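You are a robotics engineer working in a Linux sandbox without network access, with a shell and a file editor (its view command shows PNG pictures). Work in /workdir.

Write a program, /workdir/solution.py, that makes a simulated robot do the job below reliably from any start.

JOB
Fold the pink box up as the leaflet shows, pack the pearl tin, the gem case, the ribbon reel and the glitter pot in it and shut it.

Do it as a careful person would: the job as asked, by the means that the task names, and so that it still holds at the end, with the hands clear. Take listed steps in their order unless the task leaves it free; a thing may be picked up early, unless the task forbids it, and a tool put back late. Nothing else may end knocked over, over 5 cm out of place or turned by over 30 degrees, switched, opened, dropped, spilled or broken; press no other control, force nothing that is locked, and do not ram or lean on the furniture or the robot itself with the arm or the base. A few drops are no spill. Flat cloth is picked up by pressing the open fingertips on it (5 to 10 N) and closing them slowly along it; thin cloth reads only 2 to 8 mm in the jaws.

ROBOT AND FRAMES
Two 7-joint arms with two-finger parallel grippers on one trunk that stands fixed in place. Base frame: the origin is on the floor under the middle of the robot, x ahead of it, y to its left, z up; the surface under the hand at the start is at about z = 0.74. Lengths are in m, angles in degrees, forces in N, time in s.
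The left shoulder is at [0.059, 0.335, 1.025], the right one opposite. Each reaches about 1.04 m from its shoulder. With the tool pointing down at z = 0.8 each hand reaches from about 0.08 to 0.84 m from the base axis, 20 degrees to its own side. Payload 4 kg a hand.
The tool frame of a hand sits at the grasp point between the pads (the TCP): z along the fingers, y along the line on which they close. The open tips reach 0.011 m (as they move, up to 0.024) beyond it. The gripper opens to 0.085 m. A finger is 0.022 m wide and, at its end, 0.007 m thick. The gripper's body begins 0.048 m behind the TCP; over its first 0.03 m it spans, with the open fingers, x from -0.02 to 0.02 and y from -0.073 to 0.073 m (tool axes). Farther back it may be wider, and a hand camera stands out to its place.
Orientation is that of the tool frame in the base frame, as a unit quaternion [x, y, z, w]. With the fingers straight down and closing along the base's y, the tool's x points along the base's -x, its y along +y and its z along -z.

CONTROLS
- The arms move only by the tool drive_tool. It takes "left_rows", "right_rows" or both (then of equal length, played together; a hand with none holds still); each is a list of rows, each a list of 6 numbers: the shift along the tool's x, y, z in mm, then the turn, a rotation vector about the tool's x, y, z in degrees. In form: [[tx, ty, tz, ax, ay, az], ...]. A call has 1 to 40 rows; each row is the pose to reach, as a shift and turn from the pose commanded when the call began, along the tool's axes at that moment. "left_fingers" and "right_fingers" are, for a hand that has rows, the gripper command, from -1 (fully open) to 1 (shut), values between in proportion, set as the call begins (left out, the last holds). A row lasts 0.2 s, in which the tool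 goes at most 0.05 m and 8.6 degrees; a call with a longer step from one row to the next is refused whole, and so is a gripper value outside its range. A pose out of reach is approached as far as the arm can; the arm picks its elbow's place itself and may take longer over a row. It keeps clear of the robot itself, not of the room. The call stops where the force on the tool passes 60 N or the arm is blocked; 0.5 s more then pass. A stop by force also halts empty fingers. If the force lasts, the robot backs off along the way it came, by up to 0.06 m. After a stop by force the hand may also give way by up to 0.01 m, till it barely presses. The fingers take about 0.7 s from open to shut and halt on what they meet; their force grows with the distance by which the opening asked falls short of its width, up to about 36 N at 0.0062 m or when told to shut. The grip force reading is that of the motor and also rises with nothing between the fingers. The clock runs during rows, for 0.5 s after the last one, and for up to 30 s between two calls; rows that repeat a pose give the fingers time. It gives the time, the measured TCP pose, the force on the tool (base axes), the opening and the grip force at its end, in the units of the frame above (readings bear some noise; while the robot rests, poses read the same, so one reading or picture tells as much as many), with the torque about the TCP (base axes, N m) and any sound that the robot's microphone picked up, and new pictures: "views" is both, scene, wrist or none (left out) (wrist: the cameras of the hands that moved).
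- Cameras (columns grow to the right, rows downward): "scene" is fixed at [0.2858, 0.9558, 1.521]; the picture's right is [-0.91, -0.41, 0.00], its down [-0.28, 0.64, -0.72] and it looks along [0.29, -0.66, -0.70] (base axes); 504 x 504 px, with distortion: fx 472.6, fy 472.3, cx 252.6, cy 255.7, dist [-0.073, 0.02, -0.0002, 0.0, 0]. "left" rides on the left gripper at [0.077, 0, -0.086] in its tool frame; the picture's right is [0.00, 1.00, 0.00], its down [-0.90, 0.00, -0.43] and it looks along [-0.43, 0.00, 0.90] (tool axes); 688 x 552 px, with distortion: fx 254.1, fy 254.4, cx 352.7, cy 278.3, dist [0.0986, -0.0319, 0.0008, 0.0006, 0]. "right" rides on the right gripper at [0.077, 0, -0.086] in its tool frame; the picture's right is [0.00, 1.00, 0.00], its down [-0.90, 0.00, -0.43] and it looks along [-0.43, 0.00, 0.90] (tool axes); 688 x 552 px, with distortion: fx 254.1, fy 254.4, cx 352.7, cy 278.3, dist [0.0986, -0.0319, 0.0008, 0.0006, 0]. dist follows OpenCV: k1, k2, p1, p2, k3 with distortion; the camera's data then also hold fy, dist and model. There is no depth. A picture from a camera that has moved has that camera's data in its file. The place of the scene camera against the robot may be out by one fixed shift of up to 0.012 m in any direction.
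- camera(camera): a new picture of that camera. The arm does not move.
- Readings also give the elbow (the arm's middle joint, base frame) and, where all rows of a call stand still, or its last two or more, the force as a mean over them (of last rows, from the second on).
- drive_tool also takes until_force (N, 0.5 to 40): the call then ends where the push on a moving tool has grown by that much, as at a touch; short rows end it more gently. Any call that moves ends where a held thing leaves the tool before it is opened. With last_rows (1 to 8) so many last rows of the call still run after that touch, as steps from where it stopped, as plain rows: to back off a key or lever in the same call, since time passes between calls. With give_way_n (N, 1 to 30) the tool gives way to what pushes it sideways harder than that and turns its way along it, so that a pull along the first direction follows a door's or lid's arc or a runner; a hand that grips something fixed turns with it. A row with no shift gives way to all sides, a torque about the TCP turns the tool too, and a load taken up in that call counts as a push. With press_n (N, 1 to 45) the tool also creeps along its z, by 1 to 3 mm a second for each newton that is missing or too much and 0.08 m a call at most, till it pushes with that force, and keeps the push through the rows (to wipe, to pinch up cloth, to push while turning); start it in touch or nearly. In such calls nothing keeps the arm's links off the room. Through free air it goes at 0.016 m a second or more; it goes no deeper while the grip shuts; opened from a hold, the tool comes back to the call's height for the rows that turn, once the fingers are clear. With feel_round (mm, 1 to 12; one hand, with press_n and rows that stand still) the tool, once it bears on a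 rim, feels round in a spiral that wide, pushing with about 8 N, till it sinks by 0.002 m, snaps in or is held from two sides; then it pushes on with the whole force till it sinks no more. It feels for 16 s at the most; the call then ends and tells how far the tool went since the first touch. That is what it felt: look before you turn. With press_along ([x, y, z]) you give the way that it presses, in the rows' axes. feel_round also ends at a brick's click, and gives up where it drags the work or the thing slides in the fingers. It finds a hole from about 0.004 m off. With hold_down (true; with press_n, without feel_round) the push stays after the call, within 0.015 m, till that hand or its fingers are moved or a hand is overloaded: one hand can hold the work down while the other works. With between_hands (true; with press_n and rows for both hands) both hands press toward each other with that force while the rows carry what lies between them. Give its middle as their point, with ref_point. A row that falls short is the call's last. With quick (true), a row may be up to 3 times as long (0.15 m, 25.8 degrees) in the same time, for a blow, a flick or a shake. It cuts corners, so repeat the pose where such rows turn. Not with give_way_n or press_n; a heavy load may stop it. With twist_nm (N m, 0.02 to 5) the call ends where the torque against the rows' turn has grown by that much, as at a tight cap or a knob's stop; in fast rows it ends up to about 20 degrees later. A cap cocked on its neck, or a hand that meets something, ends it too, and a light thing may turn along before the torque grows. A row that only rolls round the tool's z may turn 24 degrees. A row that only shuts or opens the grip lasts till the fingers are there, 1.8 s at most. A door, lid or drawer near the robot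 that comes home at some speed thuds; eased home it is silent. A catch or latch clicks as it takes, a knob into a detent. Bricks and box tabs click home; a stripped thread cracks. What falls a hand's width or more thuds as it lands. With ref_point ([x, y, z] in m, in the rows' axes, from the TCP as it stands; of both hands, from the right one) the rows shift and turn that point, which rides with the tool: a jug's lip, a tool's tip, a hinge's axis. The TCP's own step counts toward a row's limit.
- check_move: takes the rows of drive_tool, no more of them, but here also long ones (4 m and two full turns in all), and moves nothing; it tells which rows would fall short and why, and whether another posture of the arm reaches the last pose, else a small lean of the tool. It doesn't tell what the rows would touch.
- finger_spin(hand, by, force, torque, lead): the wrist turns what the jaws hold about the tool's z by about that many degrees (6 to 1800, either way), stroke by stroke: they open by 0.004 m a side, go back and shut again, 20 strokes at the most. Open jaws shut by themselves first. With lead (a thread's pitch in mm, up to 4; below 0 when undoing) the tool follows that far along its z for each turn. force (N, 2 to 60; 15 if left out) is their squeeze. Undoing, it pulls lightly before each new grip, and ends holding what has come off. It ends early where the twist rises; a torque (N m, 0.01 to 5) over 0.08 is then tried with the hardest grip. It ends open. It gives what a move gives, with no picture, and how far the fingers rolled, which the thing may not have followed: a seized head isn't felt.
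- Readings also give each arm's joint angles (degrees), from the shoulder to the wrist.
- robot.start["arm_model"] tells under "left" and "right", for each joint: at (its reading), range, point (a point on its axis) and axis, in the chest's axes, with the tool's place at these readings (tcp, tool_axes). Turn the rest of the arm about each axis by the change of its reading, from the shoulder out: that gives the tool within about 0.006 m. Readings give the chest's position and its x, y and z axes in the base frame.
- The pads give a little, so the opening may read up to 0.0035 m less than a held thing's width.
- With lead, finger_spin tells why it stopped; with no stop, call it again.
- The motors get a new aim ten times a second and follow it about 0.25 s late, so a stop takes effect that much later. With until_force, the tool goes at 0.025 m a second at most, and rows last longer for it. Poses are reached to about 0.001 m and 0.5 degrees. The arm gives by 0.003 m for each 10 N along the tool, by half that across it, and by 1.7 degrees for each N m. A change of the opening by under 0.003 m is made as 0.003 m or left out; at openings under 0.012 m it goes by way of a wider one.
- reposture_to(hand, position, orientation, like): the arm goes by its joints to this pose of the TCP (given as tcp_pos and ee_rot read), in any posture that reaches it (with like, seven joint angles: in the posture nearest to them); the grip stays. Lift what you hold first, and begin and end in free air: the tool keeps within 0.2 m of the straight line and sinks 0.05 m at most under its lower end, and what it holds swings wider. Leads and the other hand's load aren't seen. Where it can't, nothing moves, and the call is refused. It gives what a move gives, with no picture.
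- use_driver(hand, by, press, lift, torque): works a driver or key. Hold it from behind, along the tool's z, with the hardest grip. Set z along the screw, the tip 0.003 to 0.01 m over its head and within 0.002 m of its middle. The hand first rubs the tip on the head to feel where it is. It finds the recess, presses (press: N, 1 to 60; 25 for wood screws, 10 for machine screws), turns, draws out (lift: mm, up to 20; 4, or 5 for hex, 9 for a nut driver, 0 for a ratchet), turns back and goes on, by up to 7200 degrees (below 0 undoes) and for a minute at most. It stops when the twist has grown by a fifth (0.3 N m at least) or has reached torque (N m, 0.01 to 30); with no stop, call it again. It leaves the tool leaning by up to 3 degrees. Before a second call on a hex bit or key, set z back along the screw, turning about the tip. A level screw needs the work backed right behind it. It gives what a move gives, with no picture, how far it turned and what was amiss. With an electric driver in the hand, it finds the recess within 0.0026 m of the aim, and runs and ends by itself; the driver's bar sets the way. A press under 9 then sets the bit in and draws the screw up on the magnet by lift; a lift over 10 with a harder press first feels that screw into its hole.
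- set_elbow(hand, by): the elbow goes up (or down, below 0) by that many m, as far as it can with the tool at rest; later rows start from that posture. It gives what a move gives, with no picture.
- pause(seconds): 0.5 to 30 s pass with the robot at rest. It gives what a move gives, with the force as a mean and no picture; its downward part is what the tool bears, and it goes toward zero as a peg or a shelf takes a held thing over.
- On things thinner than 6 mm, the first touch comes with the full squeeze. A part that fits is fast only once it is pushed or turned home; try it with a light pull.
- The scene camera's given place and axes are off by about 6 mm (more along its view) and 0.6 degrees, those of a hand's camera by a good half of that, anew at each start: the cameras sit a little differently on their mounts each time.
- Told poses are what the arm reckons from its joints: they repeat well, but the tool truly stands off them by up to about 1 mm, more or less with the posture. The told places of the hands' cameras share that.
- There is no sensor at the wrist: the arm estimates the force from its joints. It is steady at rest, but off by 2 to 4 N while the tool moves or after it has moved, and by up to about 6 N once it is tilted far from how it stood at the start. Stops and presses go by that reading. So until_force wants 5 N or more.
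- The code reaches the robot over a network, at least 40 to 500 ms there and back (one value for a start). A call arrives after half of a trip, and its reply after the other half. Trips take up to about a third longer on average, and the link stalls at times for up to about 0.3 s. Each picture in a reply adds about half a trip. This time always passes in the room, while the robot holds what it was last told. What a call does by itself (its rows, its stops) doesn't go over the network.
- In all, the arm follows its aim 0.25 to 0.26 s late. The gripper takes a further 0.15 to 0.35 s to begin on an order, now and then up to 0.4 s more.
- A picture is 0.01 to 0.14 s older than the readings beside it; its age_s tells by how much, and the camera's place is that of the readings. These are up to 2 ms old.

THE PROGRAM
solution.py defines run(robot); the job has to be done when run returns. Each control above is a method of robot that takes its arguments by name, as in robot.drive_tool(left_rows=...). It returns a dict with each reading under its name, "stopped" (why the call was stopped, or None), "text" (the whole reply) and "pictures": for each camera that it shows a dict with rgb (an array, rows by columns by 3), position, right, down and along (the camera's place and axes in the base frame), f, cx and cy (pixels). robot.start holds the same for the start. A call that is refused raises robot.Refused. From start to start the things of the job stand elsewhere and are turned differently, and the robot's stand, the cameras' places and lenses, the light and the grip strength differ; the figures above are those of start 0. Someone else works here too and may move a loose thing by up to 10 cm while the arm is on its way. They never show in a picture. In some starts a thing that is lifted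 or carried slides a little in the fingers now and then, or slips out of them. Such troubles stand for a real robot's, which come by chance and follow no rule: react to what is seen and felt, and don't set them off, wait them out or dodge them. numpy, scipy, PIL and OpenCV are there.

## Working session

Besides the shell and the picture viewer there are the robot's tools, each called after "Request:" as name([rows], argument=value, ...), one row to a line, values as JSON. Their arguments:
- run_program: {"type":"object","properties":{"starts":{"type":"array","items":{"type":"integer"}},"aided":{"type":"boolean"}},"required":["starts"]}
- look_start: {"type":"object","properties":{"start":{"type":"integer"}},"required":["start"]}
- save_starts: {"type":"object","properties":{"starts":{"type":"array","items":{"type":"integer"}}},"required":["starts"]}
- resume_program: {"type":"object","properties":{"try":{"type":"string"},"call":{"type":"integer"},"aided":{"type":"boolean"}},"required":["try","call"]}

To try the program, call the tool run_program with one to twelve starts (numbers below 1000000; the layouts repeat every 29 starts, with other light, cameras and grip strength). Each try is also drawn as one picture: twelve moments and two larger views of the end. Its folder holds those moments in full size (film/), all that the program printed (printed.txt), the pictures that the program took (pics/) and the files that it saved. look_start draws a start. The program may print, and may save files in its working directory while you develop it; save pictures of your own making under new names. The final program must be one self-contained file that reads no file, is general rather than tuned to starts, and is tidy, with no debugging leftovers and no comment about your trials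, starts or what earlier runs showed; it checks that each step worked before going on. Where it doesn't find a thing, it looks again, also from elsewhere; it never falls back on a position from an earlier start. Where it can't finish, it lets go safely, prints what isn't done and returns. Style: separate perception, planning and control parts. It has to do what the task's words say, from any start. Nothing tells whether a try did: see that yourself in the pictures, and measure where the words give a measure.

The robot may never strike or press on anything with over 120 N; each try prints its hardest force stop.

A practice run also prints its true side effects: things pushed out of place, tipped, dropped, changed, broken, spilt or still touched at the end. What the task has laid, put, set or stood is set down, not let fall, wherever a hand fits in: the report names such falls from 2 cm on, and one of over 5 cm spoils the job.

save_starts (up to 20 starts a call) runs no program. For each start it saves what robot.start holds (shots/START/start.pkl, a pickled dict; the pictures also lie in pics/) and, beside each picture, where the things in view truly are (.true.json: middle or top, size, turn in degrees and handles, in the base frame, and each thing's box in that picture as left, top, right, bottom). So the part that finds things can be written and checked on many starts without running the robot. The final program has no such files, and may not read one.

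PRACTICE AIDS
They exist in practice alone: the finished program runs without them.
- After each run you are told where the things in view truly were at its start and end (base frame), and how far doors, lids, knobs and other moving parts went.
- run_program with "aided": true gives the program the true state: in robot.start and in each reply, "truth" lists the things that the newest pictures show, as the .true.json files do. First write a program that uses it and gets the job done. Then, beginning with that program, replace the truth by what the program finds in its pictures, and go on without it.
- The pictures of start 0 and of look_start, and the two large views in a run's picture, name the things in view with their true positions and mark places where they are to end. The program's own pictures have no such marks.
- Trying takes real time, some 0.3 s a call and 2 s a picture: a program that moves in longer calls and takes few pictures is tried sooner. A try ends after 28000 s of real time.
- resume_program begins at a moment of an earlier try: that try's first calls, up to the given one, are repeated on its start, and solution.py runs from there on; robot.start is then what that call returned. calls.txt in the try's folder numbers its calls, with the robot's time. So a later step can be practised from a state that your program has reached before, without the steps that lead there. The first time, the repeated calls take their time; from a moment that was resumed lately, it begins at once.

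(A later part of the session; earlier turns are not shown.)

Request:
run_program(starts=[71,73,74,75,76,77,78,79,80,81,82,83], aided=true)

```text
start 71: the program ran to its end; ended at 912 s after 446 calls; force stops 0; side effects: none; picture: runs/065_start71/film.png
truly, at the start (base frame, m): pink box middle [0.527, 0.104, 0.741], turned -66.0 degrees; pearl tin middle [0.583, -0.213, 0.754], turned -152.0 degrees; pink box inside top [0.528, 0.105, 0.743], turned -66.0 degrees; gem case middle [0.509, -0.253, 0.754], turned -152.0 degrees; ribbon reel middle [0.543, -0.139, 0.754], turned -152.0 degrees; glitter pot middle [0.469, -0.178, 0.754], turned -152.0 degrees; pink box left side middle [0.482, 0.206, 0.741], turned to 0.0 degrees (shut 90.0, open 0.0); pink box back wall middle [0.614, 0.143, 0.741], turned to -0.0 degrees (shut 90.0, open 0.0); pink box left back ear middle [0.569, 0.244, 0.741], turned to 0.0 degrees (shut 90.0, open 0.0); pink box front wall middle [0.439, 0.066, 0.741], turned to -0.0 degrees (shut 90.0, open 0.0); pink box left front ear middle [0.393, 0.166, 0.741], turned to -0.0 degrees (shut 90.0, open 0.0); pink box wall top middle [0.414, 0.055, 0.741], turned to -0.0 degrees (shut 90.0, open 0.0); pink box right side middle [0.571, 0.003, 0.741], turned to 0.0 degrees (shut 90.0, open 0.0); pink box right back ear middle [0.658, 0.042, 0.741], turned to 0.0 degrees (shut 90.0, open 0.0); pink box inner wall middle [0.389, 0.044, 0.741], turned to 0.0 degrees (shut 90.0, open 0.0); pink box lid middle [0.697, 0.18, 0.741], turned to 0.0 degrees (shut 90.0, open 0.0)
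truly, at the end (base frame, m): pink box right lid wing middle [0.401, 0.09, 0.77], turned to 101.1 degrees (shut 90.0, open 0.0); pink box left lid wing middle [0.395, 0.247, 0.77], turned to 101.0 degrees (shut 90.0, open 0.0); pink box right side middle [0.397, 0.082, 0.766], turned to 91.6 degrees (shut 90.0, open 0.0); pink box left side middle [0.391, 0.255, 0.766], turned to 89.5 degrees (shut 90.0, open 0.0); pink box lid middle [0.401, 0.168, 0.788], turned to 93.6 degrees (shut 90.0, open 0.0); pink box back wall middle [0.466, 0.171, 0.766], turned to 87.9 degrees (shut 90.0, open 0.0); pink box wall top middle [0.325, 0.165, 0.79], turned to 83.5 degrees (shut 90.0, open 0.0); pink box lid flap middle [0.334, 0.166, 0.766], turned to 86.2 degrees (shut 90.0, open 0.0); pink box inner wall middle [0.329, 0.166, 0.767], turned to 95.6 degrees (shut 90.0, open 0.0); pink box front wall middle [0.322, 0.165, 0.766], turned to 89.4 degrees (shut 90.0, open 0.0); supplies tray middle [0.527, -0.199, 0.745], turned -151.0 degrees; box leaflet middle [0.73, 0.524, 0.873], turned -86.0 degrees
truly, parts that move: pink box left side turns from 90 (shut) to 0 (open) degrees: 0 at the start, 0 to 145.5 on the way, 89.5 at the end; pink box back wall turns from 90 (shut) to 0 (open) degrees: -0 at the start, -0.7 to 90.9 on the way, 87.9 at the end; pink box left back ear turns from 90 (shut) to 0 (open) degrees: 0 at the start, -26.1 to 168.9 on the way, 90.7 at the end; pink box front wall turns from 90 (shut) to 0 (open) degrees: -0 at the start, -0.1 to 90.6 on the way, 89.4 at the end; pink box left front ear turns from 90 (shut) to 0 (open) degrees: -0 at the start, -26.1 to 148 on the way, 89.6 at the end; pink box wall top turns from 90 (shut) to 0 (open) degrees: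 -0 at the start, -0 to 84.2 on the way, 83.5 at the end; pink box right side turns from 90 (shut) to 0 (open) degrees: 0 at the start, 0 to 145.3 on the way, 91.6 at the end; pink box right back ear turns from 90 (shut) to 0 (open) degrees: 0 at the start, -25.8 to 170.4 on the way, 94.9 at the end
glitter pot: dropped on purpose

start 73: the program ran to its end; ended at 969 s after 442 calls; force stops 0; side effects: none; picture: runs/065_start73/film.png
truly, at the start (base frame, m): pink box middle [0.532, 0.23, 0.741], turned -106.0 degrees; pearl tin middle [0.458, -0.029, 0.754], turned -80.0 degrees; pink box inside top [0.534, 0.229, 0.743], turned -106.0 degrees; gem case middle [0.472, -0.112, 0.754], turned -80.0 degrees; ribbon reel middle [0.375, -0.043, 0.754], turned -80.0 degrees; glitter pot middle [0.389, -0.126, 0.754], turned -80.0 degrees; pink box front wall middle [0.44, 0.256, 0.741], turned to -0.0 degrees (shut 90.0, open 0.0); pink box wall top middle [0.414, 0.264, 0.741], turned to -0.0 degrees (shut 90.0, open 0.0); pink box left front ear middle [0.469, 0.363, 0.741], turned to -0.0 degrees (shut 90.0, open 0.0); pink box inner wall middle [0.388, 0.271, 0.741], turned to 0.0 degrees (shut 90.0, open 0.0); supplies tray middle [0.424, -0.077, 0.745], turned -80.0 degrees; pink box left side middle [0.563, 0.336, 0.741], turned to 0.0 degrees (shut 90.0, open 0.0); pink box right front ear middle [0.408, 0.151, 0.741], turned to -0.0 degrees (shut 90.0, open 0.0); pink box right side middle [0.501, 0.123, 0.741], turned to 0.0 degrees (shut 90.0, open 0.0); pink box back wall middle [0.624, 0.203, 0.741], turned to -0.0 degrees (shut 90.0, open 0.0); pink box left back ear middle [0.654, 0.309, 0.741], turned to 0.0 degrees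 (shut 90.0, open 0.0)
truly, at the end (base frame, m): pink box right lid wing middle [0.413, 0.121, 0.769], turned to 101.4 degrees (shut 90.0, open 0.0); pink box left lid wing middle [0.413, 0.278, 0.769], turned to 101.1 degrees (shut 90.0, open 0.0); pink box right side middle [0.408, 0.114, 0.766], turned to 91.6 degrees (shut 90.0, open 0.0); pink box left side middle [0.409, 0.287, 0.766], turned to 89.7 degrees (shut 90.0, open 0.0); pink box lid middle [0.415, 0.2, 0.787], turned to 93.6 degrees (shut 90.0, open 0.0); pink box back wall middle [0.481, 0.2, 0.766], turned to 88.2 degrees (shut 90.0, open 0.0); pink box wall top middle [0.34, 0.2, 0.79], turned to 88.6 degrees (shut 90.0, open 0.0); pink box lid flap middle [0.348, 0.2, 0.766], turned to 86.2 degrees (shut 90.0, open 0.0); pink box inner wall middle [0.344, 0.2, 0.766], turned to 90.5 degrees (shut 90.0, open 0.0); pink box front wall middle [0.337, 0.2, 0.766], turned to 89.4 degrees (shut 90.0, open 0.0); supplies tray middle [0.424, -0.077, 0.745], turned -80.0 degrees
truly, parts that move: pink box front wall turns from 90 (shut) to 0 (open) degrees: -0 at the start, -0 to 90.7 on the way, 89.4 at the end; pink box wall top turns from 90 (shut) to 0 (open) degrees: -0 at the start, -0.6 to 90.8 on the way, 88.6 at the end; pink box left front ear turns from 90 (shut) to 0 (open) degrees: -0 at the start, -27.3 to 144.2 on the way, 89.6 at the end; pink box inner wall turns from 90 (shut) to 0 (open) degrees: 0 at the start, -0.9 to 137.1 on the way, 90.5 at the end; pink box left side turns from 90 (shut) to 0 (open) degrees: 0 at the start, 0 to 145.9 on the way, 89.7 at the end; pink box right front ear turns from 90 (shut) to 0 (open) degrees: -0 at the start, -24.5 to 147.6 on the way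, 89.6 at the end; pink box right side turns from 90 (shut) to 0 (open) degrees: 0 at the start, 0 to 144.9 on the way, 91.6 at the end; pink box back wall turns from 90 (shut) to 0 (open) degrees: -0 at the start, -0.7 to 90.9 on the way, 88.2 at the end
gem case: dropped on purpose

start 74: the program ran to its end; ended at 912 s after 437 calls; force stops 0; side effects: none; picture: runs/065_start74/film.png
truly, at the start (base frame, m): pink box middle [0.494, 0.212, 0.741], turned 30.0 degrees; pearl tin middle [0.41, -0.104, 0.754], turned 10.0 degrees; pink box inside top [0.493, 0.214, 0.743], turned 30.0 degrees; gem case middle [0.493, -0.09, 0.754], turned 10.0 degrees; ribbon reel middle [0.424, -0.187, 0.754], turned 10.0 degrees; glitter pot middle [0.507, -0.173, 0.754], turned 10.0 degrees; supplies tray middle [0.459, -0.138, 0.745], turned 10.0 degrees; pink box front wall middle [0.542, 0.129, 0.741], turned to -0.0 degrees (shut 90.0, open 0.0); pink box wall top middle [0.555, 0.106, 0.741], turned to -0.0 degrees (shut 90.0, open 0.0); pink box right side middle [0.59, 0.268, 0.741], turned to 0.0 degrees (shut 90.0, open 0.0); pink box left side middle [0.398, 0.157, 0.741], turned to 0.0 degrees (shut 90.0, open 0.0); pink box back wall middle [0.446, 0.295, 0.741], turned to -0.0 degrees (shut 90.0, open 0.0); pink box inner wall middle [0.569, 0.082, 0.741], turned to 0.0 degrees (shut 90.0, open 0.0); pink box right front ear middle [0.638, 0.183, 0.741], turned to -0.0 degrees (shut 90.0, open 0.0); pink box left front ear middle [0.447, 0.073, 0.741], turned to -0.0 degrees (shut 90.0, open 0.0); pink box right back ear middle [0.542, 0.35, 0.741], turned to 0.0 degrees (shut 90.0, open 0.0)
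truly, at the end (base frame, m): pink box right lid wing middle [0.402, 0.128, 0.77], turned to 100.3 degrees (shut 90.0, open 0.0); pink box left lid wing middle [0.404, 0.285, 0.77], turned to 100.8 degrees (shut 90.0, open 0.0); pink box right side middle [0.397, 0.121, 0.766], turned to 91.6 degrees (shut 90.0, open 0.0); pink box left side middle [0.4, 0.293, 0.766], turned to 89.5 degrees (shut 90.0, open 0.0); pink box lid middle [0.406, 0.207, 0.788], turned to 93.9 degrees (shut 90.0, open 0.0); pink box back wall middle [0.471, 0.206, 0.766], turned to 87.6 degrees (shut 90.0, open 0.0); pink box wall top middle [0.33, 0.208, 0.79], turned to 85.8 degrees (shut 90.0, open 0.0); pink box lid flap middle [0.338, 0.208, 0.766], turned to 85.8 degrees (shut 90.0, open 0.0); pink box inner wall middle [0.334, 0.208, 0.766], turned to 93.3 degrees (shut 90.0, open 0.0); pink box front wall middle [0.327, 0.208, 0.766], turned to 89.4 degrees (shut 90.0, open 0.0); supplies tray middle [0.459, -0.138, 0.745], turned 10.0 degrees
truly, parts that move: pink box front wall turns from 90 (shut) to 0 (open) degrees: -0 at the start, -0.1 to 90.6 on the way, 89.4 at the end; pink box wall top turns from 90 (shut) to 0 (open) degrees: -0 at the start, -0 to 86.8 on the way, 85.8 at the end; pink box right side turns from 90 (shut) to 0 (open) degrees: 0 at the start, 0 to 146.6 on the way, 91.6 at the end; pink box left side turns from 90 (shut) to 0 (open) degrees: 0 at the start, 0 to 144 on the way, 89.5 at the end; pink box back wall turns from 90 (shut) to 0 (open) degrees: -0 at the start, -0.8 to 90.9 on the way, 87.6 at the end; pink box inner wall turns from 90 (shut) to 0 (open) degrees: 0 at the start, 0 to 126.2 on the way, 93.3 at the end; pink box right front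 ear turns from 90 (shut) to 0 (open) degrees: -0 at the start, -27.9 to 148 on the way, 89.6 at the end; pink box left front ear turns from 90 (shut) to 0 (open) degrees: -0 at the start, -22 to 148 on the way, 89.6 at the end
glitter pot: dropped on purpose

start 75: the program ran to its end; ended at 1151 s after 583 calls; force stops 0; side effects: none; picture: runs/065_start75/film.png
truly, at the start (base frame, m): pink box middle [0.4, 0.144, 0.741], turned -87.0 degrees; pearl tin middle [0.395, -0.078, 0.754], turned -89.0 degrees; pink box inside top [0.402, 0.144, 0.743], turned -87.0 degrees; gem case middle [0.397, -0.162, 0.754], turned -89.0 degrees; ribbon reel middle [0.311, -0.079, 0.754], turned -89.0 degrees; glitter pot middle [0.313, -0.163, 0.754], turned -89.0 degrees; pink box back wall middle [0.495, 0.149, 0.741], turned to -0.0 degrees (shut 90.0, open 0.0); pink box left back ear middle [0.489, 0.259, 0.741], turned to 0.0 degrees (shut 90.0, open 0.0); pink box lid middle [0.586, 0.154, 0.741], turned to 0.0 degrees (shut 90.0, open 0.0); pink box left lid wing middle [0.583, 0.254, 0.741], turned to 0.0 degrees (shut 90.0, open 0.0); pink box left side middle [0.394, 0.254, 0.741], turned to 0.0 degrees (shut 90.0, open 0.0); supplies tray middle [0.354, -0.12, 0.745], turned -89.0 degrees; pink box right back ear middle [0.501, 0.038, 0.741], turned to 0.0 degrees (shut 90.0, open 0.0); pink box right lid wing middle [0.594, 0.054, 0.741], turned to 0.0 degrees (shut 90.0, open 0.0); pink box lid flap middle [0.672, 0.158, 0.741], turned to 0.0 degrees (shut 90.0, open 0.0); pink box right side middle [0.406, 0.033, 0.741], turned to 0.0 degrees (shut 90.0, open 0.0)
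truly, at the end (base frame, m): pink box middle [0.386, 0.151, 0.741], turned -92.0 degrees; pearl tin middle [0.4, 0.179, 0.753], turned -75.0 degrees; pink box inside top [0.388, 0.151, 0.743], turned -92.0 degrees; gem case middle [0.392, 0.113, 0.753], turned 173.0 degrees; ribbon reel middle [0.35, 0.18, 0.753], turned -106.0 degrees; glitter pot middle [0.343, 0.118, 0.753], turned -101.0 degrees; pink box lid flap middle [0.416, 0.15, 0.909], turned to 44.2 degrees (shut 90.0, open 0.0); pink box left lid wing middle [0.446, 0.227, 0.836], turned to 102.9 degrees (shut 90.0, open 0.0); pink box right lid wing middle [0.441, 0.071, 0.836], turned to 103.5 degrees (shut 90.0, open 0.0); pink box lid middle [0.461, 0.148, 0.841], turned to 61.3 degrees (shut 90.0, open 0.0); pink box left back ear middle [0.45, 0.209, 0.766], turned to 103.6 degrees (shut 90.0, open 0.0); pink box left side middle [0.389, 0.237, 0.766], turned to 89.2 degrees (shut 90.0, open 0.0); pink box right side middle [0.383, 0.065, 0.766], turned to 91.6 degrees (shut 90.0, open 0.0); pink box right back ear middle [0.447, 0.089, 0.765], turned to 101.7 degrees (shut 90.0, open 0.0); pink box back wall middle [0.473, 0.148, 0.761], turned to 52.1 degrees (shut 90.0, open 0.0); pink box wall top middle [0.318, 0.153, 0.79], turned to 80.2 degrees (shut 90.0, open 0.0)
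truly, parts that move: pink box back wall turns from 90 (shut) to 0 (open) degrees: -0 at the start, -0.4 to 90.9 on the way, 52.1 at the end; pink box left back ear turns from 90 (shut) to 0 (open) degrees: 0 at the start, -27.9 to 172 on the way, 103.6 at the end; pink box lid turns from 90 (shut) to 0 (open) degrees: 0 at the start, -0.9 to 100.2 on the way, 61.3 at the end; pink box left lid wing turns from 90 (shut) to 0 (open) degrees: 0 at the start, 0 to 172 on the way, 102.9 at the end; pink box left side turns from 90 (shut) to 0 (open) degrees: 0 at the start, 0 to 146.7 on the way, 89.2 at the end; pink box right back ear turns from 90 (shut) to 0 (open) degrees: 0 at the start, -27.9 to 170.4 on the way, 101.7 at the end; pink box right lid wing turns from 90 (shut) to 0 (open) degrees: 0 at the start, 0 to 172 on the way, 103.5 at the end; pink box lid flap turns from 90 (shut) to 0 (open) degrees: 0 at the start, -9.2 to 99.7 on the way, 44.2 at the end
gem case: dropped on purpose
shut the lid: the box has been moved
Giving up: it does not come right. Not done: shut the lid

start 76: the program ran to its end; ended at 557 s after 284 calls; force stops 0; side effects: none; picture: runs/065_start76/film.png
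truly, at the start (base frame, m): pink box middle [0.456, 0.266, 0.741], turned -39.0 degrees; pearl tin middle [0.415, 0.03, 0.754], turned -85.0 degrees; pink box inside top [0.457, 0.267, 0.743], turned -39.0 degrees; gem case middle [0.422, -0.053, 0.754], turned -85.0 degrees; ribbon reel middle [0.331, 0.023, 0.754], turned -85.0 degrees; glitter pot middle [0.339, -0.06, 0.754], turned -85.0 degrees; pink box lid middle [0.572, 0.411, 0.741], turned to 0.0 degrees (shut 90.0, open 0.0); pink box back wall middle [0.516, 0.34, 0.741], turned to -0.0 degrees (shut 90.0, open 0.0); pink box left lid wing middle [0.496, 0.476, 0.741], turned to 0.0 degrees (shut 90.0, open 0.0); pink box left back ear middle [0.429, 0.409, 0.741], turned to 0.0 degrees (shut 90.0, open 0.0); pink box right lid wing middle [0.652, 0.35, 0.741], turned to 0.0 degrees (shut 90.0, open 0.0); pink box lid flap middle [0.626, 0.478, 0.741], turned to 0.0 degrees (shut 90.0, open 0.0); pink box right back ear middle [0.601, 0.271, 0.741], turned to 0.0 degrees (shut 90.0, open 0.0); pink box left side middle [0.369, 0.335, 0.741], turned to 0.0 degrees (shut 90.0, open 0.0); pink box right side middle [0.542, 0.196, 0.741], turned to 0.0 degrees (shut 90.0, open 0.0); supplies tray middle [0.377, -0.015, 0.745], turned -85.0 degrees
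truly, at the end (base frame, m): pink box middle [0.453, 0.283, 0.742], turned -89.0 degrees; pearl tin middle [0.415, 0.03, 0.754], turned -85.0 degrees; pink box inside top [0.454, 0.283, 0.743], turned -89.0 degrees; gem case middle [0.422, -0.053, 0.754], turned -85.0 degrees; ribbon reel middle [0.332, 0.023, 0.754], turned -85.0 degrees; glitter pot middle [0.339, -0.06, 0.754], turned -85.0 degrees; pink box left back ear middle [0.546, 0.376, 0.765], turned to -9.6 degrees (shut 90.0, open 0.0); pink box left side middle [0.451, 0.369, 0.766], turned to 89.2 degrees (shut 90.0, open 0.0); pink box right back ear middle [0.549, 0.192, 0.765], turned to -11.5 degrees (shut 90.0, open 0.0); pink box right side middle [0.454, 0.196, 0.766], turned to 89.2 degrees (shut 90.0, open 0.0); pink box wall top middle [0.384, 0.281, 0.79], turned to 87.6 degrees (shut 90.0, open 0.0); pink box back wall middle [0.548, 0.284, 0.742], turned to -0.1 degrees (shut 90.0, open 0.0); pink box inner wall middle [0.388, 0.281, 0.766], turned to 91.5 degrees (shut 90.0, open 0.0); pink box front wall middle [0.381, 0.281, 0.766], turned to 89.4 degrees (shut 90.0, open 0.0); pink box left lid wing middle [0.64, 0.386, 0.742], turned to 0.0 degrees (shut 90.0, open 0.0); pink box right lid wing middle [0.644, 0.186, 0.742], turned to 0.0 degrees (shut 90.0, open 0.0)
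truly, parts that move: pink box lid turns from 90 (shut) to 0 (open) degrees: 0 at the start, -0.4 to 0.1 on the way, 0 at the end; pink box back wall turns from 90 (shut) to 0 (open) degrees: -0 at the start, -0.7 to 0.4 on the way, -0.1 at the end; pink box left lid wing turns from 90 (shut) to 0 (open) degrees: 0 at the start, 0 to 0 on the way, 0 at the end; pink box left back ear turns from 90 (shut) to 0 (open) degrees: 0 at the start, -22.7 to 0.1 on the way, -9.6 at the end; pink box right lid wing turns from 90 (shut) to 0 (open) degrees: 0 at the start, 0 to 0 on the way, 0 at the end; pink box lid flap turns from 90 (shut) to 0 (open) degrees: 0 at the start, 0 to 0 on the way, 0 at the end; pink box right back ear turns from 90 (shut) to 0 (open) degrees: 0 at the start, -25.5 to 0.2 on the way, -11.5 at the end; pink box left side turns from 90 (shut) to 0 (open) degrees: 0 at the start, 0 to 144.2 on the way, 89.2 at the end
Giving up: it does not come right. Not done: roll the front wall and lock it, turn in the left back ear, turn in the right back ear, crease the left wing, crease the right wing, crease the flap, raise the back wall, pack the supplies, shut the lid

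start 77: the program ran to its end; ended at 923 s after 426 calls; force stops 0; side effects: none; picture: runs/065_start77/film.png
truly, at the start (base frame, m): pink box middle [0.432, 0.195, 0.741], turned -120.0 degrees; pearl tin middle [0.27, -0.093, 0.754], turned 16.0 degrees; pink box inside top [0.434, 0.194, 0.743], turned -120.0 degrees; gem case middle [0.351, -0.07, 0.754], turned 16.0 degrees; ribbon reel middle [0.293, -0.174, 0.754], turned 16.0 degrees; glitter pot middle [0.374, -0.151, 0.754], turned 16.0 degrees; pink box left side middle [0.487, 0.291, 0.741], turned to 0.0 degrees (shut 90.0, open 0.0); pink box left front ear middle [0.402, 0.339, 0.741], turned to -0.0 degrees (shut 90.0, open 0.0); pink box left back ear middle [0.57, 0.244, 0.741], turned to 0.0 degrees (shut 90.0, open 0.0); pink box front wall middle [0.349, 0.242, 0.741], turned to -0.0 degrees (shut 90.0, open 0.0); pink box back wall middle [0.516, 0.148, 0.741], turned to -0.0 degrees (shut 90.0, open 0.0); pink box wall top middle [0.325, 0.256, 0.741], turned to -0.0 degrees (shut 90.0, open 0.0); pink box inner wall middle [0.302, 0.269, 0.741], turned to 0.0 degrees (shut 90.0, open 0.0); pink box left lid wing middle [0.646, 0.189, 0.741], turned to 0.0 degrees (shut 90.0, open 0.0); pink box right side middle [0.378, 0.099, 0.741], turned to 0.0 degrees (shut 90.0, open 0.0); pink box lid middle [0.595, 0.103, 0.741], turned to 0.0 degrees (shut 90.0, open 0.0)
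truly, at the end (base frame, m): pink box right lid wing middle [0.402, 0.094, 0.769], turned to 100.5 degrees (shut 90.0, open 0.0); pink box left lid wing middle [0.397, 0.252, 0.769], turned to 100.9 degrees (shut 90.0, open 0.0); pink box right side middle [0.397, 0.087, 0.766], turned to 91.6 degrees (shut 90.0, open 0.0); pink box left side middle [0.392, 0.26, 0.766], turned to 89.6 degrees (shut 90.0, open 0.0); pink box lid middle [0.402, 0.173, 0.787], turned to 94.2 degrees (shut 90.0, open 0.0); pink box back wall middle [0.467, 0.175, 0.766], turned to 87.6 degrees (shut 90.0, open 0.0); pink box wall top middle [0.326, 0.171, 0.79], turned to 86.6 degrees (shut 90.0, open 0.0); pink box lid flap middle [0.335, 0.171, 0.766], turned to 85.5 degrees (shut 90.0, open 0.0); pink box inner wall middle [0.33, 0.171, 0.766], turned to 92.5 degrees (shut 90.0, open 0.0); pink box front wall middle [0.323, 0.171, 0.766], turned to 89.4 degrees (shut 90.0, open 0.0); supplies tray middle [0.322, -0.122, 0.745], turned 16.0 degrees; box leaflet middle [0.753, 0.525, 0.873], turned -90.0 degrees
truly, parts that move: pink box left side turns from 90 (shut) to 0 (open) degrees: 0 at the start, 0 to 146.4 on the way, 89.6 at the end; pink box left front ear turns from 90 (shut) to 0 (open) degrees: -0 at the start, -27.9 to 147.6 on the way, 89.6 at the end; pink box left back ear turns from 90 (shut) to 0 (open) degrees: 0 at the start, -27.9 to 168.4 on the way, 90.3 at the end; pink box front wall turns from 90 (shut) to 0 (open) degrees: -0 at the start, -0.1 to 90.6 on the way, 89.4 at the end; pink box back wall turns from 90 (shut) to 0 (open) degrees: -0 at the start, -0.7 to 90.9 on the way, 87.6 at the end; pink box wall top turns from 90 (shut) to 0 (open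) degrees: -0 at the start, -0 to 88.2 on the way, 86.6 at the end; pink box inner wall turns from 90 (shut) to 0 (open) degrees: 0 at the start, 0 to 124.7 on the way, 92.5 at the end; pink box left lid wing turns from 90 (shut) to 0 (open) degrees: 0 at the start, 0 to 172 on the way, 100.9 at the end
gem case: dropped on purpose

start 78: the program ran to its end; ended at 1114 s after 503 calls; force stops 0; side effects: none; picture: runs/065_start78/film.png
truly, at the start (base frame, m): pink box middle [0.524, 0.234, 0.741], turned -136.0 degrees; pearl tin middle [0.47, -0.174, 0.754], turned 121.0 degrees; pink box inside top [0.526, 0.233, 0.743], turned -136.0 degrees; gem case middle [0.427, -0.102, 0.754], turned 121.0 degrees; ribbon reel middle [0.542, -0.131, 0.754], turned 121.0 degrees; glitter pot middle [0.499, -0.059, 0.754], turned 121.0 degrees; pink box left front ear middle [0.537, 0.381, 0.741], turned to -0.0 degrees (shut 90.0, open 0.0); pink box left side middle [0.604, 0.311, 0.741], turned to 0.0 degrees (shut 90.0, open 0.0); pink box front wall middle [0.458, 0.304, 0.741], turned to -0.0 degrees (shut 90.0, open 0.0); supplies tray middle [0.485, -0.117, 0.745], turned 121.0 degrees; pink box wall top middle [0.439, 0.323, 0.741], turned to -0.0 degrees (shut 90.0, open 0.0); pink box inner wall middle [0.421, 0.343, 0.741], turned to 0.0 degrees (shut 90.0, open 0.0); pink box left back ear middle [0.67, 0.242, 0.741], turned to 0.0 degrees (shut 90.0, open 0.0); pink box back wall middle [0.591, 0.165, 0.741], turned to -0.0 degrees (shut 90.0, open 0.0); pink box right front ear middle [0.377, 0.228, 0.741], turned to -0.0 degrees (shut 90.0, open 0.0); pink box right side middle [0.444, 0.158, 0.741], turned to 0.0 degrees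 (shut 90.0, open 0.0)
truly, at the end (base frame, m): pink box right lid wing middle [0.414, 0.098, 0.77], turned to 101.3 degrees (shut 90.0, open 0.0); pink box left lid wing middle [0.402, 0.254, 0.77], turned to 99.9 degrees (shut 90.0, open 0.0); pink box right side middle [0.411, 0.09, 0.766], turned to 91.6 degrees (shut 90.0, open 0.0); pink box left side middle [0.398, 0.262, 0.766], turned to 89.6 degrees (shut 90.0, open 0.0); pink box lid middle [0.411, 0.176, 0.788], turned to 92.9 degrees (shut 90.0, open 0.0); pink box back wall middle [0.477, 0.181, 0.766], turned to 88.4 degrees (shut 90.0, open 0.0); pink box wall top middle [0.336, 0.17, 0.79], turned to 86.8 degrees (shut 90.0, open 0.0); pink box lid flap middle [0.344, 0.171, 0.767], turned to 87.0 degrees (shut 90.0, open 0.0); pink box inner wall middle [0.34, 0.171, 0.766], turned to 92.4 degrees (shut 90.0, open 0.0); pink box front wall middle [0.333, 0.17, 0.766], turned to 89.4 degrees (shut 90.0, open 0.0); supplies tray middle [0.485, -0.117, 0.745], turned 121.0 degrees; box leaflet middle [0.781, 0.539, 0.873], turned -89.0 degrees
truly, parts that move: pink box left front ear turns from 90 (shut) to 0 (open) degrees: -0 at the start, -22.1 to 146.9 on the way, 89.6 at the end; pink box left side turns from 90 (shut) to 0 (open) degrees: 0 at the start, 0 to 144 on the way, 89.6 at the end; pink box front wall turns from 90 (shut) to 0 (open) degrees: -0 at the start, -0 to 90.6 on the way, 89.4 at the end; pink box wall top turns from 90 (shut) to 0 (open) degrees: -0 at the start, -0.6 to 88.7 on the way, 86.8 at the end; pink box inner wall turns from 90 (shut) to 0 (open) degrees: 0 at the start, -0.8 to 124.4 on the way, 92.4 at the end; pink box left back ear turns from 90 (shut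) to 0 (open) degrees: 0 at the start, -22.1 to 172 on the way, 97.1 at the end; pink box back wall turns from 90 (shut) to 0 (open) degrees: -0 at the start, -0.7 to 90.9 on the way, 88.4 at the end; pink box right front ear turns from 90 (shut) to 0 (open) degrees: -0 at the start, -23.7 to 145.7 on the way, 89.6 at the end
fold up the left side: the card's edge keeps slipping off the fingers
pearl tin: something is in the fingers' way
pearl tin: dropped on purpose

start 79: the program ran to its end; ended at 1110 s after 521 calls; force stops 0; side effects: none; picture: runs/065_start79/film.png
truly, at the start (base frame, m): pink box middle [0.442, 0.052, 0.742], turned 28.0 degrees; pearl tin middle [0.42, -0.189, 0.754], turned -120.0 degrees; pink box inside top [0.441, 0.054, 0.743], turned 28.0 degrees; gem case middle [0.378, -0.262, 0.754], turned -120.0 degrees; ribbon reel middle [0.347, -0.147, 0.754], turned -120.0 degrees; glitter pot middle [0.305, -0.22, 0.754], turned -120.0 degrees; pink box right side middle [0.54, 0.103, 0.742], turned to -0.0 degrees (shut 90.0, open 0.0); pink box right front ear middle [0.585, 0.017, 0.742], turned to -0.0 degrees (shut 90.0, open 0.0); supplies tray middle [0.362, -0.205, 0.745], turned -120.0 degrees; pink box front wall middle [0.486, -0.033, 0.742], turned to -0.0 degrees (shut 90.0, open 0.0); pink box right back ear middle [0.496, 0.188, 0.741], turned to 0.0 degrees (shut 90.0, open 0.0); pink box wall top middle [0.499, -0.057, 0.741], turned to 0.0 degrees (shut 90.0, open 0.0); pink box inner wall middle [0.511, -0.081, 0.741], turned to 0.0 degrees (shut 90.0, open 0.0); pink box back wall middle [0.397, 0.137, 0.742], turned to 0.0 degrees (shut 90.0, open 0.0); pink box left side middle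 [0.344, 0.001, 0.742], turned to -0.0 degrees (shut 90.0, open 0.0); pink box left front ear middle [0.389, -0.085, 0.742], turned to -0.0 degrees (shut 90.0, open 0.0)
truly, at the end (base frame, m): pink box right lid wing middle [0.377, 0.075, 0.77], turned to 100.8 degrees (shut 90.0, open 0.0); pink box left lid wing middle [0.386, 0.232, 0.77], turned to 100.8 degrees (shut 90.0, open 0.0); pink box right side middle [0.372, 0.068, 0.766], turned to 91.6 degrees (shut 90.0, open 0.0); pink box left side middle [0.382, 0.24, 0.766], turned to 89.5 degrees (shut 90.0, open 0.0); pink box lid middle [0.384, 0.153, 0.788], turned to 94.0 degrees (shut 90.0, open 0.0); pink box back wall middle [0.449, 0.149, 0.766], turned to 87.6 degrees (shut 90.0, open 0.0); pink box wall top middle [0.308, 0.157, 0.79], turned to 82.9 degrees (shut 90.0, open 0.0); pink box lid flap middle [0.317, 0.157, 0.766], turned to 85.7 degrees (shut 90.0, open 0.0); pink box inner wall middle [0.312, 0.157, 0.767], turned to 96.2 degrees (shut 90.0, open 0.0); pink box front wall middle [0.305, 0.158, 0.766], turned to 89.4 degrees (shut 90.0, open 0.0); supplies tray middle [0.362, -0.205, 0.745], turned -120.0 degrees; box leaflet middle [0.766, 0.383, 0.873], turned -72.0 degrees
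truly, parts that move: pink box right side turns from 90 (shut) to 0 (open) degrees: -0 at the start, -0 to 146.5 on the way, 91.6 at the end; pink box right front ear turns from 90 (shut) to 0 (open) degrees: -0 at the start, -27.9 to 146.8 on the way, 89.6 at the end; pink box front wall turns from 90 (shut) to 0 (open) degrees: -0 at the start, -0 to 90.6 on the way, 89.4 at the end; pink box right back ear turns from 90 (shut) to 0 (open) degrees: 0 at the start, -27.9 to 169.7 on the way, 90.6 at the end; pink box wall top turns from 90 (shut) to 0 (open) degrees: 0 at the start, 0 to 83.5 on the way, 82.9 at the end; pink box inner wall turns from 90 (shut) to 0 (open) degrees: 0 at the start, 0 to 125.3 on the way, 96.2 at the end; pink box back wall turns from 90 (shut) to 0 (open) degrees: 0 at the start, -0.8 to 90.9 on the way, 87.6 at the end; pink box left side turns from 90 (shut) to 0 (open) degrees: -0 at the start, -0 to 144.8 on the way, 89.5 at the end
glitter pot: dropped on purpose
shut the lid: right hand out of reach, approached as far as the arm can: row 7 (row 7: the arm would meet the robot's body; short by 0.026 m and 1.0 deg
shut the lid: right hand out of reach, approached as far as the arm can: row 7 (row 7: the arm would meet the robot's body; short by 0.026 m and 1.0 deg

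start 80: the program ran to its end; ended at 1067 s after 466 calls; force stops 0; side effects: none; picture: runs/065_start80/film.png
truly, at the start (base frame, m): pink box middle [0.374, 0.134, 0.741], turned -102.0 degrees; pearl tin middle [0.406, -0.282, 0.754], turned 89.0 degrees; pink box inside top [0.376, 0.133, 0.743], turned -102.0 degrees; gem case middle [0.407, -0.198, 0.754], turned 89.0 degrees; ribbon reel middle [0.49, -0.283, 0.754], turned 89.0 degrees; glitter pot middle [0.491, -0.199, 0.754], turned 89.0 degrees; pink box lid middle [0.556, 0.094, 0.741], turned to 0.0 degrees (shut 90.0, open 0.0); pink box back wall middle [0.468, 0.113, 0.741], turned to -0.0 degrees (shut 90.0, open 0.0); pink box left lid wing middle [0.58, 0.191, 0.741], turned to 0.0 degrees (shut 90.0, open 0.0); pink box left back ear middle [0.491, 0.221, 0.741], turned to 0.0 degrees (shut 90.0, open 0.0); pink box lid flap middle [0.64, 0.076, 0.741], turned to 0.0 degrees (shut 90.0, open 0.0); pink box right lid wing middle [0.538, -0.004, 0.741], turned to 0.0 degrees (shut 90.0, open 0.0); pink box right back ear middle [0.444, 0.006, 0.741], turned to 0.0 degrees (shut 90.0, open 0.0); pink box left side middle [0.398, 0.242, 0.741], turned to 0.0 degrees (shut 90.0, open 0.0); pink box right side middle [0.351, 0.026, 0.741], turned to 0.0 degrees (shut 90.0, open 0.0); supplies tray middle [0.448, -0.241, 0.745], turned 89.0 degrees
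truly, at the end (base frame, m): pink box left lid wing middle [0.363, 0.224, 0.77], turned to 101.3 degrees (shut 90.0, open 0.0); pink box right lid wing middle [0.382, 0.068, 0.77], turned to 101.3 degrees (shut 90.0, open 0.0); pink box right side middle [0.379, 0.06, 0.766], turned to 91.6 degrees (shut 90.0, open 0.0); pink box left side middle [0.358, 0.232, 0.766], turned to 89.4 degrees (shut 90.0, open 0.0); pink box lid middle [0.375, 0.146, 0.788], turned to 93.5 degrees (shut 90.0, open 0.0); pink box back wall middle [0.44, 0.154, 0.766], turned to 87.7 degrees (shut 90.0, open 0.0); pink box wall top middle [0.3, 0.137, 0.79], turned to 81.4 degrees (shut 90.0, open 0.0); pink box lid flap middle [0.308, 0.138, 0.767], turned to 86.2 degrees (shut 90.0, open 0.0); pink box inner wall middle [0.304, 0.138, 0.767], turned to 97.6 degrees (shut 90.0, open 0.0); pink box front wall middle [0.297, 0.137, 0.766], turned to 89.5 degrees (shut 90.0, open 0.0); supplies tray middle [0.448, -0.241, 0.745], turned 89.0 degrees; box leaflet middle [0.677, 0.52, 0.873], turned -96.0 degrees
truly, parts that move: pink box lid turns from 90 (shut) to 0 (open) degrees: 0 at the start, -0.2 to 93.5 on the way, 93.5 at the end; pink box back wall turns from 90 (shut) to 0 (open) degrees: -0 at the start, -0.3 to 90.9 on the way, 87.7 at the end; pink box left lid wing turns from 90 (shut) to 0 (open) degrees: 0 at the start, 0 to 172 on the way, 101.3 at the end; pink box left back ear turns from 90 (shut) to 0 (open) degrees: 0 at the start, -38.3 to 169.5 on the way, 89.8 at the end; pink box lid flap turns from 90 (shut) to 0 (open) degrees: 0 at the start, 0 to 107.7 on the way, 86.2 at the end; pink box right lid wing turns from 90 (shut) to 0 (open) degrees: 0 at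 the start, 0 to 172 on the way, 101.3 at the end; pink box right back ear turns from 90 (shut) to 0 (open) degrees: 0 at the start, -27.9 to 169.6 on the way, 93.5 at the end; pink box left side turns from 90 (shut) to 0 (open) degrees: 0 at the start, 0 to 149.1 on the way, 89.4 at the end
ribbon reel: dropped on purpose
ribbon reel: something is in the fingers' way
pack the supplies: the box has been moved

start 81: the program ran to its end; ended at 1572 s after 904 calls; force stops 0; side effects: kit pearls was dropped, not set down; pearl tin was let fall 7 cm into its place; picture: runs/065_start81/film.png
truly, at the start (base frame, m): pink box middle [0.5, 0.104, 0.741], turned -110.0 degrees; pearl tin middle [0.37, -0.178, 0.754], turned 31.0 degrees; pink box inside top [0.502, 0.103, 0.743], turned -110.0 degrees; gem case middle [0.442, -0.136, 0.754], turned 31.0 degrees; ribbon reel middle [0.413, -0.251, 0.754], turned 31.0 degrees; glitter pot middle [0.485, -0.208, 0.754], turned 31.0 degrees; pink box back wall middle [0.591, 0.072, 0.741], turned to -0.0 degrees (shut 90.0, open 0.0); pink box left side middle [0.537, 0.208, 0.741], turned to 0.0 degrees (shut 90.0, open 0.0); pink box left back ear middle [0.627, 0.176, 0.741], turned to 0.0 degrees (shut 90.0, open 0.0); pink box right side middle [0.463, 0.0, 0.741], turned to 0.0 degrees (shut 90.0, open 0.0); pink box front wall middle [0.41, 0.136, 0.741], turned to -0.0 degrees (shut 90.0, open 0.0); pink box right back ear middle [0.553, -0.032, 0.741], turned to 0.0 degrees (shut 90.0, open 0.0); supplies tray middle [0.428, -0.193, 0.745], turned 31.0 degrees; pink box lid middle [0.676, 0.042, 0.741], turned to 0.0 degrees (shut 90.0, open 0.0); pink box wall top middle [0.384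, 0.145, 0.741], turned to -0.0 degrees (shut 90.0, open 0.0); pink box left front ear middle [0.446, 0.241, 0.741], turned to -0.0 degrees (shut 90.0, open 0.0)
truly, at the end (base frame, m): pink box middle [0.41, 0.171, 0.741], turned -92.0 degrees; pearl tin middle [0.399, -0.057, 0.75], turned 33.0 degrees; pink box inside top [0.412, 0.171, 0.743], turned -92.0 degrees; pink box right lid wing middle [0.561, 0.088, 0.828], turned to 101.5 degrees (shut 90.0, open 0.0); pink box left lid wing middle [0.566, 0.245, 0.828], turned to 101.6 degrees (shut 90.0, open 0.0); pink box right back ear middle [0.471, 0.109, 0.766], turned to 101.5 degrees (shut 90.0, open 0.0); pink box left back ear middle [0.475, 0.23, 0.766], turned to 100.8 degrees (shut 90.0, open 0.0); pink box left side middle [0.413, 0.258, 0.766], turned to 89.1 degrees (shut 90.0, open 0.0); pink box right side middle [0.407, 0.084, 0.766], turned to 89.1 degrees (shut 90.0, open 0.0); pink box lid middle [0.572, 0.166, 0.812], turned to -0.2 degrees (shut 90.0, open 0.0); pink box lid flap middle [0.626, 0.164, 0.872], turned to 47.5 degrees (shut 90.0, open 0.0); pink box back wall middle [0.501, 0.168, 0.756], turned to 37.8 degrees (shut 90.0, open 0.0); pink box wall top middle [0.342, 0.173, 0.79], turned to 86.2 degrees (shut 90.0, open 0.0); pink box inner wall middle [0.345, 0.173, 0.766], turned to 92.9 degrees (shut 90.0, open 0.0); pink box front wall middle [0.338, 0.173, 0.766], turned to 89.4 degrees (shut 90.0, open 0.0); supplies tray middle [0.428, -0.193, 0.745], turned 31.0 degrees
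truly, parts that move: pink box back wall turns from 90 (shut) to 0 (open) degrees: -0 at the start, -0.6 to 45.9 on the way, 37.8 at the end; pink box left side turns from 90 (shut) to 0 (open) degrees: 0 at the start, 0 to 146.6 on the way, 89.1 at the end; pink box left back ear turns from 90 (shut) to 0 (open) degrees: 0 at the start, -27.9 to 170.7 on the way, 100.8 at the end; pink box right side turns from 90 (shut) to 0 (open) degrees: 0 at the start, 0 to 146.4 on the way, 89.1 at the end; pink box front wall turns from 90 (shut) to 0 (open) degrees: -0 at the start, -0.1 to 90.6 on the way, 89.4 at the end; pink box right back ear turns from 90 (shut) to 0 (open) degrees: 0 at the start, -27.9 to 169.6 on the way, 101.5 at the end; pink box lid turns from 90 (shut) to 0 (open) degrees: 0 at the start, -0.2 to 3.8 on the way, -0.2 at the end; pink box wall top turns from 90 (shut) to 0 (open) degrees: -0 at the start, -0 to 87.7 on the way, 86.2 at the end
pearl tin: dropped on purpose
pearl tin: it has been moved
pearl tin: it has been moved
pearl tin: it has been moved
pearl tin: it has been moved
pearl tin: it has been moved
pearl tin: it has been moved
pearl tin: it has been moved
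pearl tin: it has been moved
pearl tin: it has been moved
pearl tin: it has been moved
pearl tin: it has been moved
pearl tin: it has been moved
pearl tin: it has been moved
pearl tin: it has been moved
pearl tin: it has been moved
pack the supplies: the pearl tin is not packed
pearl tin: it has been moved
pearl tin: it has been moved
pearl tin: it has been moved
pearl tin: it has been moved
pearl tin: it has been moved
pearl tin: it has been moved
pearl tin: it has been moved
pearl tin: it has been moved
pearl tin: it has been moved
pearl tin: it has been moved
pearl tin: it has been moved
pearl tin: it has been moved
pearl tin: it has been moved
pearl tin: it has been moved
pearl tin: it has been moved
pearl tin: it has been moved
pack the supplies: the pearl tin is not packed
pearl tin: it has been moved
pearl tin: it has been moved
pearl tin: it has been moved
pearl tin: it has been moved
pearl tin: it has been moved
pearl tin: it has been moved
pearl tin: it has been moved
pearl tin: it has been moved
pearl tin: it has been moved
pearl tin: it has been moved
pearl tin: it has been moved
pearl tin: it has been moved
pearl tin: it has been moved
pearl tin: it has been moved
pearl tin: it has been moved
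pearl tin: it has been moved
pack the supplies: the pearl tin is not packed
pearl tin: it has been moved
pearl tin: it has been moved
pearl tin: it has been moved
pearl tin: it has been moved
pearl tin: it has been moved
pearl tin: it has been moved
pearl tin: it has been moved
pearl tin: it has been moved
pearl tin: it has been moved
pearl tin: it has been moved
pearl tin: it has been moved
pearl tin: it has been moved
pearl tin: it has been moved
pearl tin: it has been moved
pearl tin: it has been moved
pearl tin: it has been moved
pack the supplies: the pearl tin is not packed
Giving up: it does not come right. Not done: pack the supplies, shut the lid

start 82: the program ran to its end; ended at 1300 s after 597 calls; force stops 0; side effects: kit box on the floor; kit pearls on the floor; kit gems on the floor; kit ribbon on the floor; kit glitter on the floor; picture: runs/065_start82/film.png
truly, at the start (base frame, m): pink box middle [0.571, 0.126, 0.741], turned 41.0 degrees; pearl tin middle [0.531, -0.19, 0.754], turned -110.0 degrees; pink box inside top [0.57, 0.127, 0.743], turned 41.0 degrees; gem case middle [0.502, -0.269, 0.754], turned -110.0 degrees; ribbon reel middle [0.452, -0.161, 0.754], turned -110.0 degrees; glitter pot middle [0.423, -0.24, 0.754], turned -110.0 degrees; pink box left back ear middle [0.425, 0.126, 0.741], turned to 0.0 degrees (shut 90.0, open 0.0); pink box left side middle [0.487, 0.054, 0.741], turned to 0.0 degrees (shut 90.0, open 0.0); supplies tray middle [0.477, -0.215, 0.745], turned -110.0 degrees; pink box back wall middle [0.509, 0.199, 0.741], turned to -0.0 degrees (shut 90.0, open 0.0); pink box left lid wing middle [0.372, 0.205, 0.741], turned to 0.0 degrees (shut 90.0, open 0.0); pink box left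 front ear middle [0.55, -0.02, 0.741], turned to -0.0 degrees (shut 90.0, open 0.0); pink box lid middle [0.45, 0.267, 0.741], turned to -0.0 degrees (shut 90.0, open 0.0); pink box front wall middle [0.633, 0.053, 0.741], turned to -0.0 degrees (shut 90.0, open 0.0); pink box wall top middle [0.651, 0.032, 0.741], turned to -0.0 degrees (shut 90.0, open 0.0); pink box right back ear middle [0.593, 0.27, 0.741], turned to 0.0 degrees (shut 90.0, open 0.0)
truly, at the end (base frame, m): supplies tray middle [0.477, -0.215, 0.745], turned -110.0 degrees
truly, parts that move: pink box left back ear turns from 90 (shut) to 0 (open) degrees: 0 at the start, -26.3 to 168.5 on the way, 100.2 at the end; pink box left side turns from 90 (shut) to 0 (open) degrees: 0 at the start, 0 to 145.5 on the way, 88.8 at the end; pink box back wall turns from 90 (shut) to 0 (open) degrees: -0 at the start, -0.6 to 90.9 on the way, 88.4 at the end; pink box left lid wing turns from 90 (shut) to 0 (open) degrees: 0 at the start, 0 to 172 on the way, 100.7 at the end; pink box left front ear turns from 90 (shut) to 0 (open) degrees: -0 at the start, -26.3 to 148.3 on the way, 89.6 at the end; pink box lid turns from 90 (shut) to 0 (open) degrees: -0 at the start, -0.4 to 62.2 on the way, 46.3 at the end; pink box front wall turns from 90 (shut) to 0 (open) degrees: -0 at the start, -0 to 90.6 on the way, 89.5 at the end; pink box wall top turns from 90 (shut) to 0 (open) degrees: -0 at the start, -0.6 to 82.7 on the way, 82.2 at the end
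crease the left wing: the card's edge keeps slipping off the fingers
gem case: dropped on purpose
shut the lid: right hand out of reach, approached as far as the arm can: row 8 (row 8: the arm would meet the robot's body; short by 0.019 m and 0.0 deg
shut the lid: right hand out of reach, approached as far as the arm can: row 7 (row 7: the arm would meet the robot's body; short by 0.021 m and 0.0 deg
Giving up: the box is not to be seen. Not done: shut the lid

start 83: the program ran to its end; ended at 925 s after 435 calls; force stops 0; side effects: kit gems was dropped, not set down; gem case was let fall 6 cm into its place; picture: runs/065_start83/film.png
truly, at the start (base frame, m): pink box middle [0.46, 0.168, 0.741], turned 53.0 degrees; pearl tin middle [0.42, -0.123, 0.754], turned -12.0 degrees; pink box inside top [0.459, 0.169, 0.743], turned 53.0 degrees; gem case middle [0.502, -0.14, 0.754], turned -12.0 degrees; ribbon reel middle [0.403, -0.205, 0.754], turned -12.0 degrees; glitter pot middle [0.485, -0.222, 0.754], turned -12.0 degrees; pink box front wall middle [0.537, 0.111, 0.741], turned to -0.0 degrees (shut 90.0, open 0.0); pink box right side middle [0.526, 0.257, 0.741], turned to 0.0 degrees (shut 90.0, open 0.0); pink box wall top middle [0.558, 0.095, 0.741], turned to -0.0 degrees (shut 90.0, open 0.0); pink box right front ear middle [0.604, 0.198, 0.741], turned to -0.0 degrees (shut 90.0, open 0.0); supplies tray middle [0.452, -0.173, 0.745], turned -12.0 degrees; pink box inner wall middle [0.58, 0.078, 0.741], turned to 0.0 degrees (shut 90.0, open 0.0); pink box back wall middle [0.383, 0.226, 0.741], turned to -0.0 degrees (shut 90.0, open 0.0); pink box left side middle [0.394, 0.08, 0.741], turned to 0.0 degrees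 (shut 90.0, open 0.0); pink box right back ear middle [0.45, 0.314, 0.741], turned to 0.0 degrees (shut 90.0, open 0.0); pink box left front ear middle [0.472, 0.022, 0.741], turned to -0.0 degrees (shut 90.0, open 0.0)
truly, at the end (base frame, m): pink box left lid wing middle [0.416, 0.253, 0.77], turned to 100.8 degrees (shut 90.0, open 0.0); pink box right lid wing middle [0.416, 0.096, 0.77], turned to 100.4 degrees (shut 90.0, open 0.0); pink box left side middle [0.412, 0.262, 0.766], turned to 89.5 degrees (shut 90.0, open 0.0); pink box right side middle [0.411, 0.089, 0.766], turned to 91.6 degrees (shut 90.0, open 0.0); pink box lid middle [0.418, 0.175, 0.788], turned to 93.8 degrees (shut 90.0, open 0.0); pink box back wall middle [0.484, 0.175, 0.766], turned to 87.6 degrees (shut 90.0, open 0.0); pink box wall top middle [0.343, 0.175, 0.79], turned to 81.9 degrees (shut 90.0, open 0.0); pink box lid flap middle [0.351, 0.175, 0.767], turned to 85.9 degrees (shut 90.0, open 0.0); pink box inner wall middle [0.347, 0.175, 0.767], turned to 97.2 degrees (shut 90.0, open 0.0); pink box front wall middle [0.34, 0.175, 0.766], turned to 89.5 degrees (shut 90.0, open 0.0); supplies tray middle [0.452, -0.173, 0.745], turned -12.0 degrees; box leaflet middle [0.732, 0.508, 0.873], turned -79.0 degrees
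truly, parts that move: pink box front wall turns from 90 (shut) to 0 (open) degrees: -0 at the start, -0.1 to 90.7 on the way, 89.5 at the end; pink box right side turns from 90 (shut) to 0 (open) degrees: 0 at the start, 0 to 146.5 on the way, 91.6 at the end; pink box wall top turns from 90 (shut) to 0 (open) degrees: -0 at the start, -0 to 83.3 on the way, 81.9 at the end; pink box right front ear turns from 90 (shut) to 0 (open) degrees: -0 at the start, -27.9 to 146.3 on the way, 89.6 at the end; pink box inner wall turns from 90 (shut) to 0 (open) degrees: 0 at the start, 0 to 133.6 on the way, 97.2 at the end; pink box back wall turns from 90 (shut) to 0 (open) degrees: -0 at the start, -0.8 to 90.9 on the way, 87.6 at the end; pink box left side turns from 90 (shut) to 0 (open) degrees: 0 at the start, 0 to 146.5 on the way, 89.5 at the end; pink box right back ear turns from 90 (shut) to 0 (open) degrees: 0 at the start, -27.9 to 170.5 on the way, 92.3 at the end
gem case: dropped on purpose
gem case: it has been moved
```

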